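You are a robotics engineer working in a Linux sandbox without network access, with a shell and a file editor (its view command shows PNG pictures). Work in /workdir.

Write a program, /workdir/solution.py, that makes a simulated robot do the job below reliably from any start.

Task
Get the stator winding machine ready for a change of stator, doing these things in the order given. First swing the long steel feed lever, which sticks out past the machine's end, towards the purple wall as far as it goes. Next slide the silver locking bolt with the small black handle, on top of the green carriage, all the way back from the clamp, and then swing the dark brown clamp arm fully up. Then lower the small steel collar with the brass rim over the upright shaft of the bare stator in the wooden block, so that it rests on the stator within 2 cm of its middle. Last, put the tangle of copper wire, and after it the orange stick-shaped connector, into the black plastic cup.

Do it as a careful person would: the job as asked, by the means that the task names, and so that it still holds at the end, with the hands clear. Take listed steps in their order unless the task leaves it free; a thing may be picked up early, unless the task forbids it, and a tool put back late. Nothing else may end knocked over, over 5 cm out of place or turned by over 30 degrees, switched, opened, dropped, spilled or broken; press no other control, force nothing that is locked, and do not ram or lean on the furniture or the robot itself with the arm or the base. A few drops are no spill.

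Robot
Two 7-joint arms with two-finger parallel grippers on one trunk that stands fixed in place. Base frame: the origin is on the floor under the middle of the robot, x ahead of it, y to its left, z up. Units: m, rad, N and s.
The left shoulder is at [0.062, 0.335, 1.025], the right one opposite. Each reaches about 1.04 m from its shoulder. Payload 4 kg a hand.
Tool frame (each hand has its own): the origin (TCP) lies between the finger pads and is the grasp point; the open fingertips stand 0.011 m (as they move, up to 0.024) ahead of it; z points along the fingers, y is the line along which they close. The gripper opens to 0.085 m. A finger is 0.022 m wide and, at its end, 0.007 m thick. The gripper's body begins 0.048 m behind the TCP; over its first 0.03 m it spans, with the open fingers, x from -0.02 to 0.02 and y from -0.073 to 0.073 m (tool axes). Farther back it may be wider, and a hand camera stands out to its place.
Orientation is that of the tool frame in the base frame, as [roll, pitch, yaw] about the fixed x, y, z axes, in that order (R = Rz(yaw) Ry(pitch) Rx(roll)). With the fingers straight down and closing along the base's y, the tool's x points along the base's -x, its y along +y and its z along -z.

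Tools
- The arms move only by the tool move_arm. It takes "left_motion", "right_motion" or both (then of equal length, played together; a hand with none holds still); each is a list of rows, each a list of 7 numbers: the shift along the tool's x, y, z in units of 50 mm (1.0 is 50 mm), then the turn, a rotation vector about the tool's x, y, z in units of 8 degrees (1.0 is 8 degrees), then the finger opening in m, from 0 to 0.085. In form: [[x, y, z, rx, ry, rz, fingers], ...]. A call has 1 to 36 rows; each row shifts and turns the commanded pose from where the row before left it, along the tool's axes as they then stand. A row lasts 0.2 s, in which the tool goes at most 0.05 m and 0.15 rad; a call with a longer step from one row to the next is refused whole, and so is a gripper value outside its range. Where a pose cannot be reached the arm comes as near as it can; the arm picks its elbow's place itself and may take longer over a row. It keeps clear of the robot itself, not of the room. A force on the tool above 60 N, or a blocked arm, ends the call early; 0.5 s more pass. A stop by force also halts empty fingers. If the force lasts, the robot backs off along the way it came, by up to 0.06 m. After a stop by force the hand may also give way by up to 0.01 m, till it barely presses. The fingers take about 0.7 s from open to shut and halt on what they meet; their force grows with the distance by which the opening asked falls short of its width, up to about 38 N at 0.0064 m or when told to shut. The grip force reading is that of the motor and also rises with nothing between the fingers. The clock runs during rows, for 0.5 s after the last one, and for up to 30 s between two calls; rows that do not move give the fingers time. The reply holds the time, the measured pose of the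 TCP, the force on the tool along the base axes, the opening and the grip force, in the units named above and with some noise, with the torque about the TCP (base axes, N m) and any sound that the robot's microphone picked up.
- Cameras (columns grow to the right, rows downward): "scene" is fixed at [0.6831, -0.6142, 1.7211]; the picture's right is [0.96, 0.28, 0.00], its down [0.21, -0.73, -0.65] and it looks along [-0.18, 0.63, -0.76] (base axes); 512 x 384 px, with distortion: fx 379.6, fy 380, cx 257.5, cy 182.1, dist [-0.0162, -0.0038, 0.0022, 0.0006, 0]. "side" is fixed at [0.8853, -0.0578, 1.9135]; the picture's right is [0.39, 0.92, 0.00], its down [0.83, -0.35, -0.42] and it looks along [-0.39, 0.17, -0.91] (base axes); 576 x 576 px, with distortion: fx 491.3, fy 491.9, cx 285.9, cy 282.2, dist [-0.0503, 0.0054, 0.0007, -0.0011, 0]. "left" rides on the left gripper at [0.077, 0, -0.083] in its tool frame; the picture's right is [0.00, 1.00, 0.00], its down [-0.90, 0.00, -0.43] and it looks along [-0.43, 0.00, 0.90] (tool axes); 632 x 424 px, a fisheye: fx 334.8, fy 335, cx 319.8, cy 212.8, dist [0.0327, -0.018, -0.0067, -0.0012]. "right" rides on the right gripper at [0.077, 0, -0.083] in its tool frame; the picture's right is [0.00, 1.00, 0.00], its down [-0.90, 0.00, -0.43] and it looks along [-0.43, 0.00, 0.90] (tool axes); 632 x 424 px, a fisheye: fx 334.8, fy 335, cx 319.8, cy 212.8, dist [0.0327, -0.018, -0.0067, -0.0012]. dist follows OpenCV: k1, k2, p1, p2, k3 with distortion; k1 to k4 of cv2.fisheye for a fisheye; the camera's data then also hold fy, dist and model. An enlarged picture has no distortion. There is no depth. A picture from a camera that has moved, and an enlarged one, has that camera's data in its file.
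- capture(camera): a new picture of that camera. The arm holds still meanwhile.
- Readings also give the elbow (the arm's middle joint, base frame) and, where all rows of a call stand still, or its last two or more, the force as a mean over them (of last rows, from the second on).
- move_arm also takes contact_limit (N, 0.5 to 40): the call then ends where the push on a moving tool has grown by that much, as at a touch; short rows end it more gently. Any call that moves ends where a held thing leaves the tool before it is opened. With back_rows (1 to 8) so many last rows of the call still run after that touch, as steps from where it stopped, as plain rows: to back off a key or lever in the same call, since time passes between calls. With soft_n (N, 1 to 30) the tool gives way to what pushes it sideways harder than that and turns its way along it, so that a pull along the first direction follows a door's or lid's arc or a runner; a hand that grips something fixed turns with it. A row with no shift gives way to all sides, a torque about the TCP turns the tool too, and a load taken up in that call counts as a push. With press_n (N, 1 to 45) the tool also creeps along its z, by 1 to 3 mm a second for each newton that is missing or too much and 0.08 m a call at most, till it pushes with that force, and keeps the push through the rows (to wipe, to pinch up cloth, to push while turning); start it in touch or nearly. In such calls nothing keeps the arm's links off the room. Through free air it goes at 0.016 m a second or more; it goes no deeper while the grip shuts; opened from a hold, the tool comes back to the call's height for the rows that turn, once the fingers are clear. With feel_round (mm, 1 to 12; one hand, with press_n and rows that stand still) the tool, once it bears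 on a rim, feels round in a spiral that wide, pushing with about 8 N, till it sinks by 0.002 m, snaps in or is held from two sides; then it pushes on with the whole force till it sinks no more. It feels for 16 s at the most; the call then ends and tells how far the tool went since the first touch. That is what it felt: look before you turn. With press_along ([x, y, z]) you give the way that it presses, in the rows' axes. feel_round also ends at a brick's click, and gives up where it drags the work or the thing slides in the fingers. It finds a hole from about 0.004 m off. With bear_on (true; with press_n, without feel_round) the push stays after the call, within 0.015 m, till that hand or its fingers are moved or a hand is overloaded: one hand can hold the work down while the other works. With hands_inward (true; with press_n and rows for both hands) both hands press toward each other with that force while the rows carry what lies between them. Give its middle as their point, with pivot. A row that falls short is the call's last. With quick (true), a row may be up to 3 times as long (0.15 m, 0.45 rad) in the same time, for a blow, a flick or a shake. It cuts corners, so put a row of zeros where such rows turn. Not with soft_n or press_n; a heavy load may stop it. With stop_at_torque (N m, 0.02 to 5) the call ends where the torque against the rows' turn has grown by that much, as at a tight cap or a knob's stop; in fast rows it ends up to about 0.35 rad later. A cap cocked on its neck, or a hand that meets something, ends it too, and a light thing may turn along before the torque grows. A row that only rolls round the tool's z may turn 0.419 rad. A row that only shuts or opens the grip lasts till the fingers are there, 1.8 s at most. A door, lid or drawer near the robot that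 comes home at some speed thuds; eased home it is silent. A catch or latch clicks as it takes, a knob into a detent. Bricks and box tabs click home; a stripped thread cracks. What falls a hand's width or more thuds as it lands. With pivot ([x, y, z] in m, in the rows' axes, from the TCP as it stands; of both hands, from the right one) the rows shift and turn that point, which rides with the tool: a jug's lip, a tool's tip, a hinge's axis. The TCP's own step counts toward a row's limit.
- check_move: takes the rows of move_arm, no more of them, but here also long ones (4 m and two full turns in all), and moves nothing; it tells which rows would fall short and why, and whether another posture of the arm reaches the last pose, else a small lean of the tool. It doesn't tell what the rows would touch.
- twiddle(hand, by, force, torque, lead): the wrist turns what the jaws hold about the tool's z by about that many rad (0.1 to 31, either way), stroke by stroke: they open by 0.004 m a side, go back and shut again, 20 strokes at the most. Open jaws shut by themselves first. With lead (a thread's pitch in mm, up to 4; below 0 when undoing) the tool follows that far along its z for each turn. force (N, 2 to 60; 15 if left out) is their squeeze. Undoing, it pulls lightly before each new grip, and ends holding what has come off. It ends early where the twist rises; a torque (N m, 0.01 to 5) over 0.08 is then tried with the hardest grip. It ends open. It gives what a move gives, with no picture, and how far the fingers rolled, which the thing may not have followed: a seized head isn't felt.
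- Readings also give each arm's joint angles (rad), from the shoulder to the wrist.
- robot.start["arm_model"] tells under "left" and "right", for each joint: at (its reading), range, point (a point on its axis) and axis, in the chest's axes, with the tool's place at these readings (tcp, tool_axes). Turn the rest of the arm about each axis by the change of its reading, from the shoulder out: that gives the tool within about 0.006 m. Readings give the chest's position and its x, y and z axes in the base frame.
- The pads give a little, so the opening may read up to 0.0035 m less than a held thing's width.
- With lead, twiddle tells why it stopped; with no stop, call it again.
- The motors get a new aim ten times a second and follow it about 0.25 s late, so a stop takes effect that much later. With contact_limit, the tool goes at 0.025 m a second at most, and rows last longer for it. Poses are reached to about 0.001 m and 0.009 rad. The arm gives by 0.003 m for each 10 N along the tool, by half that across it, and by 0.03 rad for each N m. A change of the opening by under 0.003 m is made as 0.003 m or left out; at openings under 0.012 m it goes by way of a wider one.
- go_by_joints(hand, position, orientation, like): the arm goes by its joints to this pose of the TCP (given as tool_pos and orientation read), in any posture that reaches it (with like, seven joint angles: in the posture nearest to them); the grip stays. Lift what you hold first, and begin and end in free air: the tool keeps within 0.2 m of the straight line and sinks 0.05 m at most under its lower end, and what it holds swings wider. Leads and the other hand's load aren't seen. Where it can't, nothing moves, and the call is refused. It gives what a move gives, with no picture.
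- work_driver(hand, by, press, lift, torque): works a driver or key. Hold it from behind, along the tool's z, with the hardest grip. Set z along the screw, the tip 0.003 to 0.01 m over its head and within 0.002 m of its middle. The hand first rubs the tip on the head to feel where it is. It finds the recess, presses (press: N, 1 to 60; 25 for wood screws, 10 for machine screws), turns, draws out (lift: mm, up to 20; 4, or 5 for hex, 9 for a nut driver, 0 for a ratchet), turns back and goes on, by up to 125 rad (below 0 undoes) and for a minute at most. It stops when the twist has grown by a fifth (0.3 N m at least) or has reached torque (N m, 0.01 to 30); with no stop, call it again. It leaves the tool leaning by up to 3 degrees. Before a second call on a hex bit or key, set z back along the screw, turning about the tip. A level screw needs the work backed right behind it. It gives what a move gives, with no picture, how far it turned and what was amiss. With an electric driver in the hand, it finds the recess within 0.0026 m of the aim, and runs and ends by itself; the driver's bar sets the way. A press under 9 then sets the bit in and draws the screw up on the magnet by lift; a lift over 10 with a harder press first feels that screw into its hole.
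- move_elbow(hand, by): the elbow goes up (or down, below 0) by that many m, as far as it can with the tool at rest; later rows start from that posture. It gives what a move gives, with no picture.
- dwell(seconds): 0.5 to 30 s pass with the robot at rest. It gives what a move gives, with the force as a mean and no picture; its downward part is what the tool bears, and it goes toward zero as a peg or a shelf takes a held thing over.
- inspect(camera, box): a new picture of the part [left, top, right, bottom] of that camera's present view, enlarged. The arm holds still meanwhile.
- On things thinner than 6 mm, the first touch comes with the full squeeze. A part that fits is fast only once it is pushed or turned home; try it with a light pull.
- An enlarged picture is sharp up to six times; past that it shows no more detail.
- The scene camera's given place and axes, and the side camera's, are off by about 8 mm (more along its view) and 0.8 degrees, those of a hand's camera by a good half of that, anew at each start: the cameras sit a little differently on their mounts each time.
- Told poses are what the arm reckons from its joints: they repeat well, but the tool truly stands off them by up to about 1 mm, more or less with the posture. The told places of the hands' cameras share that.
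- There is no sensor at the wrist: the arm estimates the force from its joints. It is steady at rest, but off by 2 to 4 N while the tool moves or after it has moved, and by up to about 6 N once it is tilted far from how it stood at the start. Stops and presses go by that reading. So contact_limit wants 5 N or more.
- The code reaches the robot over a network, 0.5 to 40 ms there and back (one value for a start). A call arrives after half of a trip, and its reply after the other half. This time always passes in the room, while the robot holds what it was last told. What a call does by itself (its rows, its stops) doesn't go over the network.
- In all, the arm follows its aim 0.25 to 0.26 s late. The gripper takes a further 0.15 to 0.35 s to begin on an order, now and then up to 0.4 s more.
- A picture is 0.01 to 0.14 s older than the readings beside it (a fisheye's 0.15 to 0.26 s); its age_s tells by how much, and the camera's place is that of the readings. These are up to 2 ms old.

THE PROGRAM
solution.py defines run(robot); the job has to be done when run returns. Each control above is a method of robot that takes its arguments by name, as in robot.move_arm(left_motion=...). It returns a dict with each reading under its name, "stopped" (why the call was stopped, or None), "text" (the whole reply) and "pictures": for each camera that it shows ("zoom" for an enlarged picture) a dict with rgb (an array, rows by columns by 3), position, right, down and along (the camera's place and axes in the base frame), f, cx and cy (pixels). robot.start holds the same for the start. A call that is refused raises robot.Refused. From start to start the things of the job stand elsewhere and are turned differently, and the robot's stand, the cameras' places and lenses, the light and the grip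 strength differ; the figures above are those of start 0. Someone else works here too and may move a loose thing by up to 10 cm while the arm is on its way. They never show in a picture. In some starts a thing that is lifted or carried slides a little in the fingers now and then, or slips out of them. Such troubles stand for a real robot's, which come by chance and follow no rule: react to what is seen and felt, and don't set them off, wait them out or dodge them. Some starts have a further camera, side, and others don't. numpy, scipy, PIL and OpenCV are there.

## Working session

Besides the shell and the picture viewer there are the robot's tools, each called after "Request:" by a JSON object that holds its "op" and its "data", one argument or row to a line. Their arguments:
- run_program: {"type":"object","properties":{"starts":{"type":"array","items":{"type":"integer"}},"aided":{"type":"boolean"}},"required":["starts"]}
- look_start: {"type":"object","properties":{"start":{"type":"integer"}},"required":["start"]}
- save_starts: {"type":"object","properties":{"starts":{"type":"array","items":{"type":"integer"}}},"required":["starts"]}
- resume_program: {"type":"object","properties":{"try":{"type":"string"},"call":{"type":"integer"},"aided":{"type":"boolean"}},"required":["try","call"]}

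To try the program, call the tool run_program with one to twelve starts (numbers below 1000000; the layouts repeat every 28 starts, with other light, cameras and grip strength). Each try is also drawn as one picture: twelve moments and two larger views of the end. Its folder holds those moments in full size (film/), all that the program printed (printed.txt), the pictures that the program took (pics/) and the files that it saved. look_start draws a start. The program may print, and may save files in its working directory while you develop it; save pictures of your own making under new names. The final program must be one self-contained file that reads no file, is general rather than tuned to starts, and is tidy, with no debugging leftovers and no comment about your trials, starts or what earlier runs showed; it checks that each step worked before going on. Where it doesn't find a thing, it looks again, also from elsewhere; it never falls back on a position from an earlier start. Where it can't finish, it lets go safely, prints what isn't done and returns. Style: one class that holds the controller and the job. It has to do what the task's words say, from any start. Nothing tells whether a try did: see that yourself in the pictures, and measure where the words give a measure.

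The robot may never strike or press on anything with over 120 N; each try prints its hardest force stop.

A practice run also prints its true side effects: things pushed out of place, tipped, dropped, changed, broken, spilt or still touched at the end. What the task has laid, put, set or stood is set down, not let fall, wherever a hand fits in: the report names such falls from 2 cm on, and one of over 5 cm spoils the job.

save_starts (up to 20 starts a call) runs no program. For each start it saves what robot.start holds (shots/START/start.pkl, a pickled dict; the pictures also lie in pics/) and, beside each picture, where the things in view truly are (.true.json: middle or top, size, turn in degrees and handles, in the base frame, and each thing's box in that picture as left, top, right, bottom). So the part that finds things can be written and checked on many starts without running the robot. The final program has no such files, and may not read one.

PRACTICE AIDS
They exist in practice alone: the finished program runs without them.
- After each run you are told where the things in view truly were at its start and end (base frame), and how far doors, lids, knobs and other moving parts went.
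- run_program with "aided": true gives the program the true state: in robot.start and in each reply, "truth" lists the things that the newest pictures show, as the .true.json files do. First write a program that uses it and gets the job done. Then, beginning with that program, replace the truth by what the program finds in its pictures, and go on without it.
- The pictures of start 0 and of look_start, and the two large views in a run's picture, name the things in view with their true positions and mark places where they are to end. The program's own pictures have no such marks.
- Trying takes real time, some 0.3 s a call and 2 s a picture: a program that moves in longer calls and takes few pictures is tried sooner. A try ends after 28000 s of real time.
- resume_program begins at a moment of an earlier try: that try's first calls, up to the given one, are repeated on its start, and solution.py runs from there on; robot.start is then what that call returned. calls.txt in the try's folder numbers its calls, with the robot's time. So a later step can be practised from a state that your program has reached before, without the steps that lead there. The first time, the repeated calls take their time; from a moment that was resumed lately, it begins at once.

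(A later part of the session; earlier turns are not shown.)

Request:
{"op": "run_program", "data": {
  "starts": [10,6,5,11,13,14,15,16],
  "aided": true
}}

```text
start 10: the program ran to its end; ended at 533 s after 265 calls; force stops 0; side effects: none; picture: runs/026_start10/film.png
truly, at the start (base frame, m): feed lever middle [0.635, -0.142, 0.932], turned to 56.0 degrees (shut 0.0, open 56.0); clamp locking bolt middle [0.912, 0.195, 1.04], slid to 0.055 (shut 0.0, open 0.055); shaft clamp middle [0.949, 0.243, 1.025], turned to -0.0 degrees (shut 0.0, open 115.0); shaft spacer collar middle [0.751, 0.082, 0.865], turned -24.0 degrees; bare stator middle [0.612, 0.033, 0.981], turned -45.0 degrees; copper wire wad middle [0.754, 0.245, 0.855], turned -45.0 degrees; canopy black top [0.701, 0.157, 0.854], turned -45.0 degrees; orange lead connector middle [0.644, -0.132, 0.856], turned -45.0 degrees; wooden stator stand middle [0.612, 0.033, 0.9], turned 45.0 degrees
truly, at the end (base frame, m): feed lever middle [0.709, -0.228, 0.932], turned to 0.0 degrees (shut 0.0, open 56.0); clamp locking bolt middle [0.823, 0.107, 1.04], slid to 0.0 (shut 0.0, open 0.055); shaft clamp middle [0.864, 0.158, 1.045], turned to 115.0 degrees (shut 0.0, open 115.0); shaft spacer collar middle [0.612, 0.033, 0.993], turned 16.0 degrees; bare stator middle [0.612, 0.033, 0.981], turned -45.0 degrees; copper wire wad middle [0.7, 0.158, 0.859], turned 5.0 degrees; canopy black top [0.701, 0.157, 0.854], turned -45.0 degrees; orange lead connector middle [0.7, 0.163, 0.871], turned -40.0 degrees
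truly, parts that move: feed lever turns from 0 (shut) to 56 (open) degrees: 56 at the start, -0 to 56 on the way, 0 at the end; clamp locking bolt slides from 0 (shut) to 55 (open) mm: 55 at the start, -0 to 55 on the way, 0 at the end; shaft clamp turns from 0 (shut) to 115 (open) degrees: -0 at the start, -0 to 115 on the way, 115 at the end; stator slide slides from 0 (shut) to 70 (open) mm: 70 at the start, -0 to 70 on the way, 0 at the end; winding flyer turns from 0 (shut) to 360 (open) degrees: 0 at the start, 0 to 0 on the way, 0 at the end

start 6: the program ran to its end; ended at 440 s after 224 calls; force stops 0; side effects: none; picture: runs/026_start6/film.png
truly, at the start (base frame, m): feed lever middle [0.565, -0.142, 0.932], turned to 56.0 degrees (shut 0.0, open 56.0); clamp locking bolt middle [0.841, 0.195, 1.04], slid to 0.055 (shut 0.0, open 0.055); shaft clamp middle [0.879, 0.243, 1.025], turned to -0.0 degrees (shut 0.0, open 115.0); shaft spacer collar middle [0.694, 0.129, 0.865], turned -45.0 degrees; bare stator middle [0.542, 0.033, 0.981], turned -45.0 degrees; copper wire wad middle [0.678, 0.238, 0.855], turned 50.0 degrees; canopy black top [0.631, 0.157, 0.854], turned -45.0 degrees; orange lead connector middle [0.573, -0.132, 0.856], turned -45.0 degrees; wooden stator stand middle [0.542, 0.033, 0.9], turned 45.0 degrees; fan canopy middle [0.631, 0.157, 0.87], turned -45.0 degrees
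truly, at the end (base frame, m): feed lever middle [0.638, -0.229, 0.932], turned to -0.0 degrees (shut 0.0, open 56.0); clamp locking bolt middle [0.753, 0.106, 1.04], slid to 0.0 (shut 0.0, open 0.055); shaft clamp middle [0.793, 0.157, 1.045], turned to 115.0 degrees (shut 0.0, open 115.0); shaft spacer collar middle [0.542, 0.033, 0.993], turned -53.0 degrees; bare stator middle [0.542, 0.033, 0.981], turned -45.0 degrees; copper wire wad middle [0.627, 0.154, 0.859], turned 25.0 degrees; canopy black top [0.63, 0.155, 0.854], turned -46.0 degrees; orange lead connector middle [0.632, 0.149, 0.871], turned 94.0 degrees
truly, parts that move: feed lever turns from 0 (shut) to 56 (open) degrees: 56 at the start, -0 to 56 on the way, -0 at the end; clamp locking bolt slides from 0 (shut) to 55 (open) mm: 55 at the start, -0 to 55 on the way, 0 at the end; shaft clamp turns from 0 (shut) to 115 (open) degrees: -0 at the start, -0 to 115 on the way, 115 at the end; stator slide slides from 0 (shut) to 70 (open) mm: 70 at the start, -0 to 70 on the way, -0 at the end; winding flyer turns from 0 (shut) to 360 (open) degrees: 0 at the start, 0 to 0 on the way, 0 at the end

start 5: the program ran to its end; ended at 619 s after 330 calls; force stops 0; side effects: none; picture: runs/026_start5/film.png
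truly, at the start (base frame, m): feed lever middle [0.635, -0.142, 0.932], turned to 56.0 degrees (shut 0.0, open 56.0); clamp locking bolt middle [0.912, 0.195, 1.04], slid to 0.055 (shut 0.0, open 0.055); shaft clamp middle [0.949, 0.243, 1.025], turned to -0.0 degrees (shut 0.0, open 115.0); shaft spacer collar middle [0.763, 0.127, 0.865], turned -45.0 degrees; bare stator middle [0.611, 0.031, 0.981], turned -45.0 degrees; copper wire wad middle [0.752, 0.243, 0.855], turned -45.0 degrees; canopy black top [0.699, 0.155, 0.854], turned -45.0 degrees; orange lead connector middle [0.644, -0.132, 0.856], turned -45.0 degrees; wooden stator stand middle [0.611, 0.031, 0.9], turned 45.0 degrees
truly, at the end (base frame, m): feed lever middle [0.708, -0.229, 0.932], turned to 0.1 degrees (shut 0.0, open 56.0); clamp locking bolt middle [0.823, 0.106, 1.04], slid to 0.0 (shut 0.0, open 0.055); shaft clamp middle [0.864, 0.157, 1.045], turned to 115.0 degrees (shut 0.0, open 115.0); shaft spacer collar middle [0.611, 0.031, 0.993], turned -53.0 degrees; bare stator middle [0.611, 0.031, 0.981], turned -46.0 degrees; copper wire wad middle [0.699, 0.155, 0.859], turned 17.0 degrees; canopy black top [0.699, 0.155, 0.854], turned -45.0 degrees; orange lead connector middle [0.699, 0.16, 0.871], turned -52.0 degrees
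truly, parts that move: feed lever turns from 0 (shut) to 56 (open) degrees: 56 at the start, -0 to 56 on the way, 0.1 at the end; clamp locking bolt slides from 0 (shut) to 55 (open) mm: 55 at the start, -0 to 55 on the way, 0 at the end; shaft clamp turns from 0 (shut) to 115 (open) degrees: -0 at the start, -0 to 115 on the way, 115 at the end; stator slide slides from 0 (shut) to 70 (open) mm: 70 at the start, -0 to 70 on the way, 0.1 at the end; winding flyer turns from 0 (shut) to 360 (open) degrees: 0 at the start, 0 to 0 on the way, 0 at the end

start 11: the program ran to its end; ended at 465 s after 241 calls; force stops 0; side effects: none; picture: runs/026_start11/film.png
truly, at the start (base frame, m): feed lever middle [0.529, -0.178, 0.932], turned to 56.0 degrees (shut 0.0, open 56.0); clamp locking bolt middle [0.805, 0.16, 1.04], slid to 0.055 (shut 0.0, open 0.055); shaft clamp middle [0.843, 0.208, 1.025], turned to -0.0 degrees (shut 0.0, open 115.0); shaft spacer collar middle [0.665, 0.099, 0.865], turned -45.0 degrees; bare stator middle [0.513, 0.004, 0.981], turned -45.0 degrees; copper wire wad middle [0.653, 0.215, 0.855], turned -45.0 degrees; canopy black top [0.601, 0.128, 0.854], turned -45.0 degrees; orange lead connector middle [0.538, -0.167, 0.856], turned -45.0 degrees; wooden stator stand middle [0.513, 0.004, 0.9], turned 45.0 degrees; fan canopy middle [0.601, 0.128, 0.87], turned -45.0 degrees
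truly, at the end (base frame, m): feed lever middle [0.603, -0.264, 0.932], turned to -0.0 degrees (shut 0.0, open 56.0); clamp locking bolt middle [0.717, 0.071, 1.04], slid to 0.0 (shut 0.0, open 0.055); shaft clamp middle [0.757, 0.122, 1.045], turned to 115.0 degrees (shut 0.0, open 115.0); shaft spacer collar middle [0.512, 0.004, 0.993], turned -72.0 degrees; bare stator middle [0.513, 0.004, 0.981], turned -45.0 degrees; copper wire wad middle [0.584, 0.137, 0.859], turned -102.0 degrees; canopy black top [0.601, 0.127, 0.854], turned -45.0 degrees; orange lead connector middle [0.599, 0.126, 0.862], turned -36.0 degrees
truly, parts that move: feed lever turns from 0 (shut) to 56 (open) degrees: 56 at the start, -0 to 56 on the way, -0 at the end; clamp locking bolt slides from 0 (shut) to 55 (open) mm: 55 at the start, -0 to 55 on the way, 0 at the end; shaft clamp turns from 0 (shut) to 115 (open) degrees: -0 at the start, -0 to 115 on the way, 115 at the end; stator slide slides from 0 (shut) to 70 (open) mm: 70 at the start, -0 to 70 on the way, -0 at the end; winding flyer turns from 0 (shut) to 360 (open) degrees: 0 at the start, 0 to 0 on the way, 0 at the end

start 13: the program ran to its end; ended at 417 s after 215 calls; force stops 0; side effects: none; picture: runs/026_start13/film.png
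truly, at the start (base frame, m): feed lever middle [0.565, -0.142, 0.932], turned to 56.0 degrees (shut 0.0, open 56.0); clamp locking bolt middle [0.841, 0.195, 1.04], slid to 0.055 (shut 0.0, open 0.055); shaft clamp middle [0.879, 0.243, 1.025], turned to -0.0 degrees (shut 0.0, open 115.0); shaft spacer collar middle [0.675, 0.076, 0.865], turned 44.0 degrees; bare stator middle [0.542, 0.033, 0.981], turned -45.0 degrees; copper wire wad middle [0.683, 0.245, 0.855], turned -45.0 degrees; canopy black top [0.63, 0.156, 0.854], turned -45.0 degrees; orange lead connector middle [0.573, -0.132, 0.856], turned -45.0 degrees; wooden stator stand middle [0.542, 0.033, 0.9], turned 45.0 degrees; fan canopy middle [0.63, 0.156, 0.87], turned -45.0 degrees
truly, at the end (base frame, m): feed lever middle [0.638, -0.229, 0.932], turned to -0.0 degrees (shut 0.0, open 56.0); clamp locking bolt middle [0.753, 0.106, 1.04], slid to 0.0 (shut 0.0, open 0.055); shaft clamp middle [0.793, 0.157, 1.045], turned to 115.0 degrees (shut 0.0, open 115.0); shaft spacer collar middle [0.541, 0.032, 0.993], turned 83.0 degrees; bare stator middle [0.542, 0.033, 0.981], turned -45.0 degrees; copper wire wad middle [0.628, 0.158, 0.859], turned -11.0 degrees; canopy black top [0.63, 0.156, 0.854], turned -45.0 degrees; orange lead connector middle [0.63, 0.161, 0.871], turned -146.0 degrees
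truly, parts that move: feed lever turns from 0 (shut) to 56 (open) degrees: 56 at the start, -0 to 56 on the way, -0 at the end; clamp locking bolt slides from 0 (shut) to 55 (open) mm: 55 at the start, -0 to 55 on the way, 0 at the end; shaft clamp turns from 0 (shut) to 115 (open) degrees: -0 at the start, -0 to 115 on the way, 115 at the end; stator slide slides from 0 (shut) to 70 (open) mm: 70 at the start, -0 to 70 on the way, -0 at the end; winding flyer turns from 0 (shut) to 360 (open) degrees: 0 at the start, 0 to 0 on the way, 0 at the end

start 14: the program ran to its end; ended at 561 s after 273 calls; force stops 0; side effects: none; picture: runs/026_start14/film.png
truly, at the start (base frame, m): feed lever middle [0.529, -0.107, 0.932], turned to 56.0 degrees (shut 0.0, open 56.0); clamp locking bolt middle [0.806, 0.23, 1.04], slid to 0.055 (shut 0.0, open 0.055); shaft clamp middle [0.843, 0.278, 1.025], turned to -0.0 degrees (shut 0.0, open 115.0); shaft spacer collar middle [0.653, 0.158, 0.865], turned -45.0 degrees; bare stator middle [0.501, 0.063, 0.981], turned -45.0 degrees; copper wire wad middle [0.643, 0.275, 0.855], turned -45.0 degrees; canopy black top [0.59, 0.187, 0.854], turned -45.0 degrees; orange lead connector middle [0.538, -0.097, 0.856], turned -45.0 degrees; wooden stator stand middle [0.501, 0.063, 0.9], turned 45.0 degrees; fan canopy middle [0.59, 0.187, 0.87], turned -45.0 degrees
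truly, at the end (base frame, m): feed lever middle [0.603, -0.193, 0.932], turned to -0.0 degrees (shut 0.0, open 56.0); clamp locking bolt middle [0.717, 0.142, 1.04], slid to 0.0 (shut 0.0, open 0.055); shaft clamp middle [0.758, 0.193, 1.045], turned to 115.0 degrees (shut 0.0, open 115.0); shaft spacer collar middle [0.501, 0.063, 0.993], turned -48.0 degrees; bare stator middle [0.501, 0.063, 0.981], turned -46.0 degrees; copper wire wad middle [0.643, 0.275, 0.855], turned -45.0 degrees; canopy black top [0.59, 0.187, 0.854], turned -45.0 degrees; orange lead connector middle [0.538, -0.097, 0.856], turned -45.0 degrees
truly, parts that move: feed lever turns from 0 (shut) to 56 (open) degrees: 56 at the start, -0 to 56 on the way, -0 at the end; clamp locking bolt slides from 0 (shut) to 55 (open) mm: 55 at the start, -0 to 55 on the way, 0 at the end; shaft clamp turns from 0 (shut) to 115 (open) degrees: -0 at the start, -0 to 115 on the way, 115 at the end; stator slide slides from 0 (shut) to 70 (open) mm: 70 at the start, -0 to 70 on the way, -0 at the end; winding flyer turns from 0 (shut) to 360 (open) degrees: 0 at the start, 0 to 0 on the way, 0 at the end
Stopped: the collar can't be found. Not done: lower the collar onto the stator; put the wire in the cup; put the connector in the cup.

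start 15: the program ran to its end; ended at 362 s after 177 calls; force stops 0; side effects: none; picture: runs/026_start15/film.png
truly, at the start (base frame, m): feed lever middle [0.565, -0.072, 0.932], turned to 56.0 degrees (shut 0.0, open 56.0); clamp locking bolt middle [0.841, 0.265, 1.04], slid to 0.055 (shut 0.0, open 0.055); shaft clamp middle [0.879, 0.314, 1.025], turned to -0.0 degrees (shut 0.0, open 115.0); shaft spacer collar middle [0.694, 0.199, 0.865], turned -45.0 degrees; bare stator middle [0.542, 0.103, 0.981], turned -45.0 degrees; copper wire wad middle [0.679, 0.29, 0.855], turned -47.0 degrees; canopy black top [0.63, 0.227, 0.854], turned -45.0 degrees; orange lead connector middle [0.573, -0.061, 0.856], turned -45.0 degrees; wooden stator stand middle [0.542, 0.103, 0.9], turned 45.0 degrees; fan canopy middle [0.63, 0.227, 0.87], turned -45.0 degrees
truly, at the end (base frame, m): feed lever middle [0.638, -0.158, 0.932], turned to -0.0 degrees (shut 0.0, open 56.0); clamp locking bolt middle [0.753, 0.177, 1.04], slid to 0.0 (shut 0.0, open 0.055); shaft clamp middle [0.793, 0.228, 1.045], turned to 115.0 degrees (shut 0.0, open 115.0); shaft spacer collar middle [0.541, 0.103, 0.993], turned -23.0 degrees; bare stator middle [0.542, 0.103, 0.981], turned -45.0 degrees; copper wire wad middle [0.629, 0.227, 0.859], turned -76.0 degrees; canopy black top [0.63, 0.227, 0.854], turned -45.0 degrees; orange lead connector middle [0.631, 0.226, 0.871], turned -135.0 degrees
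truly, parts that move: feed lever turns from 0 (shut) to 56 (open) degrees: 56 at the start, -0 to 56 on the way, -0 at the end; clamp locking bolt slides from 0 (shut) to 55 (open) mm: 55 at the start, -0 to 55 on the way, 0 at the end; shaft clamp turns from 0 (shut) to 115 (open) degrees: -0 at the start, -0 to 115 on the way, 115 at the end; stator slide slides from 0 (shut) to 70 (open) mm: 70 at the start, -0 to 70 on the way, -0 at the end; winding flyer turns from 0 (shut) to 360 (open) degrees: 0 at the start, 0 to 0 on the way, 0 at the end

start 16: the program ran to its end; ended at 1083 s after 510 calls; force stops 0; side effects: thermal fuse on the floor; picture: runs/026_start16/film.png
truly, at the start (base frame, m): feed lever middle [0.6, -0.107, 0.932], turned to 56.0 degrees (shut 0.0, open 56.0); clamp locking bolt middle [0.876, 0.23, 1.04], slid to 0.055 (shut 0.0, open 0.055); shaft clamp middle [0.914, 0.279, 1.025], turned to -0.0 degrees (shut 0.0, open 115.0); shaft spacer collar middle [0.701, 0.11, 0.865], turned 46.0 degrees; bare stator middle [0.574, 0.065, 0.981], turned -45.0 degrees; copper wire wad middle [0.707, 0.258, 0.855], turned 48.0 degrees; canopy black top [0.662, 0.189, 0.854], turned -45.0 degrees; orange lead connector middle [0.609, -0.096, 0.856], turned -45.0 degrees; wooden stator stand middle [0.574, 0.065, 0.9], turned 45.0 degrees; fan canopy middle [0.662, 0.189, 0.87], turned -45.0 degrees
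truly, at the end (base frame, m): feed lever middle [0.673, -0.193, 0.932], turned to -0.0 degrees (shut 0.0, open 56.0); clamp locking bolt middle [0.788, 0.142, 1.04], slid to 0.0 (shut 0.0, open 0.055); shaft clamp middle [0.828, 0.193, 1.045], turned to 115.0 degrees (shut 0.0, open 115.0); shaft spacer collar middle [0.574, 0.065, 0.993], turned 94.0 degrees; bare stator middle [0.574, 0.065, 0.981], turned -45.0 degrees; copper wire wad middle [0.66, 0.188, 0.859], turned 14.0 degrees; canopy black top [0.662, 0.189, 0.854], turned -45.0 degrees; orange lead connector middle [0.351, 0.67, 0.006], turned -5.0 degrees
truly, parts that move: feed lever turns from 0 (shut) to 56 (open) degrees: 56 at the start, -0 to 56 on the way, -0 at the end; clamp locking bolt slides from 0 (shut) to 55 (open) mm: 55 at the start, -0 to 55 on the way, 0 at the end; shaft clamp turns from 0 (shut) to 115 (open) degrees: -0 at the start, -0 to 115 on the way, 115 at the end; stator slide slides from 0 (shut) to 70 (open) mm: 70 at the start, -0 to 70 on the way, -0 at the end; winding flyer turns from 0 (shut) to 360 (open) degrees: 0 at the start, 0 to 0 on the way, 0 at the end; green inch button slides from 0 (shut) to 4 (open) mm: -0 at the start, -0 to -0 on the way, -0 at the end
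Stopped: the connector can't be found. Not done: put the connector in the cup.
```

```bash
cd /workdir; ls; python3 summ.py 026; wc -l p_*.py
```

```text
build.py
cal_left.pkl
cal_right.pkl
cam.py
data.py
e1.py
e2.py
e3.py
e4.py
e5.py
e6.py
e7.py
e8.py
env.py
job.py
kin.py
lib.py
mont.py
ortho.py
p_dev.py
p_find.py
p_head.py
p_init.py
p_job.py
p_job_old.py
p_move.py
p_move_old.py
p_plan.py
p_plan_old.py
p_see.py
p_see0.py
pics
runs
shots
solution.py
start0
summ.py
t1.py
t10.py
t11.py
t12.py
t13.py
t14.py
t15.py
t16.py
t17.py
t18.py
t19.py
t2.py
t20.py
t21.py
t22.py
t23.py
t24.py
t25.py
t26.py
t27.py
t3.py
t4.py
t5.py
t6.py
t7.py
t8.py
t9.py
truth_tab.py
tune.py
v
xp.sh
026_start5 M.50 L.63 sta.45 cup.63 col.62 con.90 wir.74 L.57 B.54 M.41 B.43 C.41 ![95]blocked C.42 C.37 C.37 |coll ~.78 ~.69 ok r.63 r.23 r.19 taps22 r.26 |wirl ~.63 no |wirl ~.61 DRAG no |wirl ~.60 DRAG no |wirl ~.59 ~.51 ok ~.69 wir-NO wir.59 |conr ~.75 ~.60 ok ~.68 con.79
026_start6 M.45 L.61 sta.48 cup.57 col.66 con.86 wir.63 L.49 B.43 M.30 B.48 C.25 C.28 |coll ~.67 ~.65 ok r.60 r.25 r.22 taps3 r.27 |wirr ~.53 no |wirr ~.59 DRAG no |wirl ~.58 DRAG no |wirl ~.14 GONE no REACH[173] wir.60 |wirl ~.60 ~.47 ok ~.60 wir.50 |conr ~.77 ~.77 ok ~.59 ~.47 ~.41 ~.10 ~.03 ~.07 ~.05 ~.04 ~.04 ~.33 ~.37 ~.09 ~.05 ~.07 ~.04 ~.04 ~.05 ~.34 ~.35 ~.11 ~.03 ~.07 ~.05 ~.06 ~.04 ~.27 ~.34 ~.15 ~.06 ~.07 ~.05 ~.05 ~.03 con.47
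026_start10 M.42 L.54 sta.43 cup.63 col.74 con.88 wir.72 L.59 B.48 M.29 B.51 C.41 ![95]blocked C.39 C.39 C.37 |coll ~.71 ~.62 ok r.56 r.23 r.25 taps2 r.29 |wirl ~.62 DRAG no |wirl ~.56 ~.53 no |wirl ~.56 DRAG no |wirl ~.58 ~.53 ok ~.61 wir.47 |conr ~.72 ~.61 ok ~.70 con.77
026_start11 M.40 L.57 sta.46 cup.50 col.69 con.83 wir.61 L.65 B.47 M.24 B.60 C.28 |coll ~.69 ~.61 ![97]left LOST no col.72 |coll ~.68 ~.62 ok r.63 r.21 r.22 taps2 r.32 |wirl ~.54 DRAG no |wirl ~.51 no |wirl ~.60 no |wirl ~.54 DRAG no |wirl ~.53 no |wirl ~.56 ~.52 ok ~.52 wir.50 |conr ~.73 ~.75 ok ~.53 ~.55 con.47
026_start13 M.45 L.64 sta.50 cup.63 col.70 con.83 wir.68 L.60 B.49 M.40 B.53 C.30 |coll ~.73 ~.66 ![97]left LOST no col.73 |coll ~.70 ~.59 ok r.57 r.23 r.17 taps2 r.44 |wirl ~.58 DRAG no |wirl ~.56 no |wirl ~.52 ~.52 ok ~.61 wir.52 |conl ~.85 ~.76 ok ~.54 con.56
026_start14 M.48 L.66 sta.49 cup.64 col.66 con.83 wir.65 L.68 B.54 M.37 B.47 C.28 |coll ~.65 ~.01 GONE no col.68 |coll ~.71 ~.65 ![119]left LOST no col.71 |coll ~.70 ~.65 ok r.62 r.28 r.23 taps6 r.40 NOTcollar_is_on col-NO col-NO col-NO col-NO col-NO col-NO REACH[226] col-NO col-NO col-NO col-NO REACH[249] col-NO col-NO col-NO col-NO col-NO col-NO <<Stopped: the collar can't be found. Not done: lower the collar onto the stator; put the wire in the >>
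026_start15 M.45 L.60 sta.47 cup.47 col.66 con.81 wir.61 L.67 B.51 M.37 B.53 C.33 |coll ~.68 ~.55 ok r.65 r.22 r.22 taps2 r.30 |wirl ~.53 ~.48 ok ~.47 wir.49 |conl ~.76 ~.75 ok ~.52 con.57
026_start16 M.32 M.03 M.37 L.45 sta.41 cup.36 col.43 con.88 wir.64 L.51 B.39 M.24 B.41 C.26 C.27 |coll ~.33 ~.23 GONE no col-NO col-NO col.59 |coll ~.26 ~.19 GONE no col.32 |coll ~.28 ~.18 GONE no col.31 |coll ~.29 ~.19 GONE no col.32 |coll ~.31 ~.20 GONE no col-NO col.32 |coll ~.33 ~.28 ok r.65 r.11 r.14 taps4 r.22 |wirl ~.58 ~.44 ok ~.24 wir-NO REACH[335] wir-NO wir-NO wir.63 |conl ~.50 ~.38 ok ~.16 GONE REACH[381] cup-NO cup.39 ![395]left THUD[395] LOST REACH[402] con-NO con-NO REACH[419] con-NO con-NO REACH[420] REACH[421] REACH[422] REACH[423] ~.53 ~.47 ~.33 ~.27 ~.48 ~.48 ~.24 ~.21 con.53 |conr ~.01 GONE no con-NO con-NO REACH[445] REACH[446] con-NO con-NO con-NO con-NO con-NO con-NO REACH[479] REACH[480] REACH[481] ~.18 ~.36 ~.39 ~.19 ~.44 ~.34 ~.21 ~.32 con-NO ~.24 ~.36 ~.32 ~.45 ~.34 ~.17 ~.33 ~.22 ~.16 ~.38 ~.46 ~.27 ~.31 ~.34 ~.22 ~.21 ~.16 ~.39 ~.47 ~.37 ~.31 ~.26 ~.22 ~.19 ~.16 ~.43 ~.45 ~.28 ~.25 ~.23 ~.32 ~.22 ~.18 ~.31 ~.35 ~.26 ~.31 ~.30 ~.28 ~.17 ~.16 ~.32 ~.28 ~.30 ~.21 ~.34 ~.20 ~.25 ~.16 ~.36 ~.24 ~.39 ~.19 ~.37 ~.20 ~.30 ~.14 ~.26 ~.23 ~.38 ~.24 ~.28 ~.17 ~.27 con-NO REACH[483] REACH[484] REACH[485] REACH[486] ~.11 ~.05 ~.06 ~.04 ~.03 ~.02 ~.06 ~.04 con-NO ~.09 ~.04 ~.05 ~.05 ~.03 ~.02 ~.06 ~.03 ~.11 ~.06 ~.05 ~.05 ~.03 ~.03 ~.04 ~.06 ~.11 ~.06 ~.03 ~.05 ~.05 ~.04 ~.02 ~.02 ~.10 ~.05 ~.03 ~.05 ~.05 ~.04 ~.01 ~.02 ~.08 ~.03 ~.03 ~.04 ~.04 ~.02 ~.04 ~.03 ~.07 ~.19 ~.05 ~.03 ~.03 ~.03 ~.03 ~.02 ~.08 ~.13 ~.03 ~.03 ~.05 ~.03 ~.03 ~.02 ~.20 ~.06 ~.03 ~.01 ~.02 ~.02 ~.05 ~.02 con-NO con-NO con-NO REACH[509] con-NO con-NO <<Stopped: the connector can't be found. Not done: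 put the connector in the cup.>>
    88 p_dev.py
   171 p_find.py
   239 p_head.py
    24 p_init.py
   295 p_job.py
   174 p_job_old.py
   113 p_move.py
   106 p_move_old.py
   247 p_plan.py
   180 p_plan_old.py
   294 p_see.py
    82 p_see0.py
  2013 total
```

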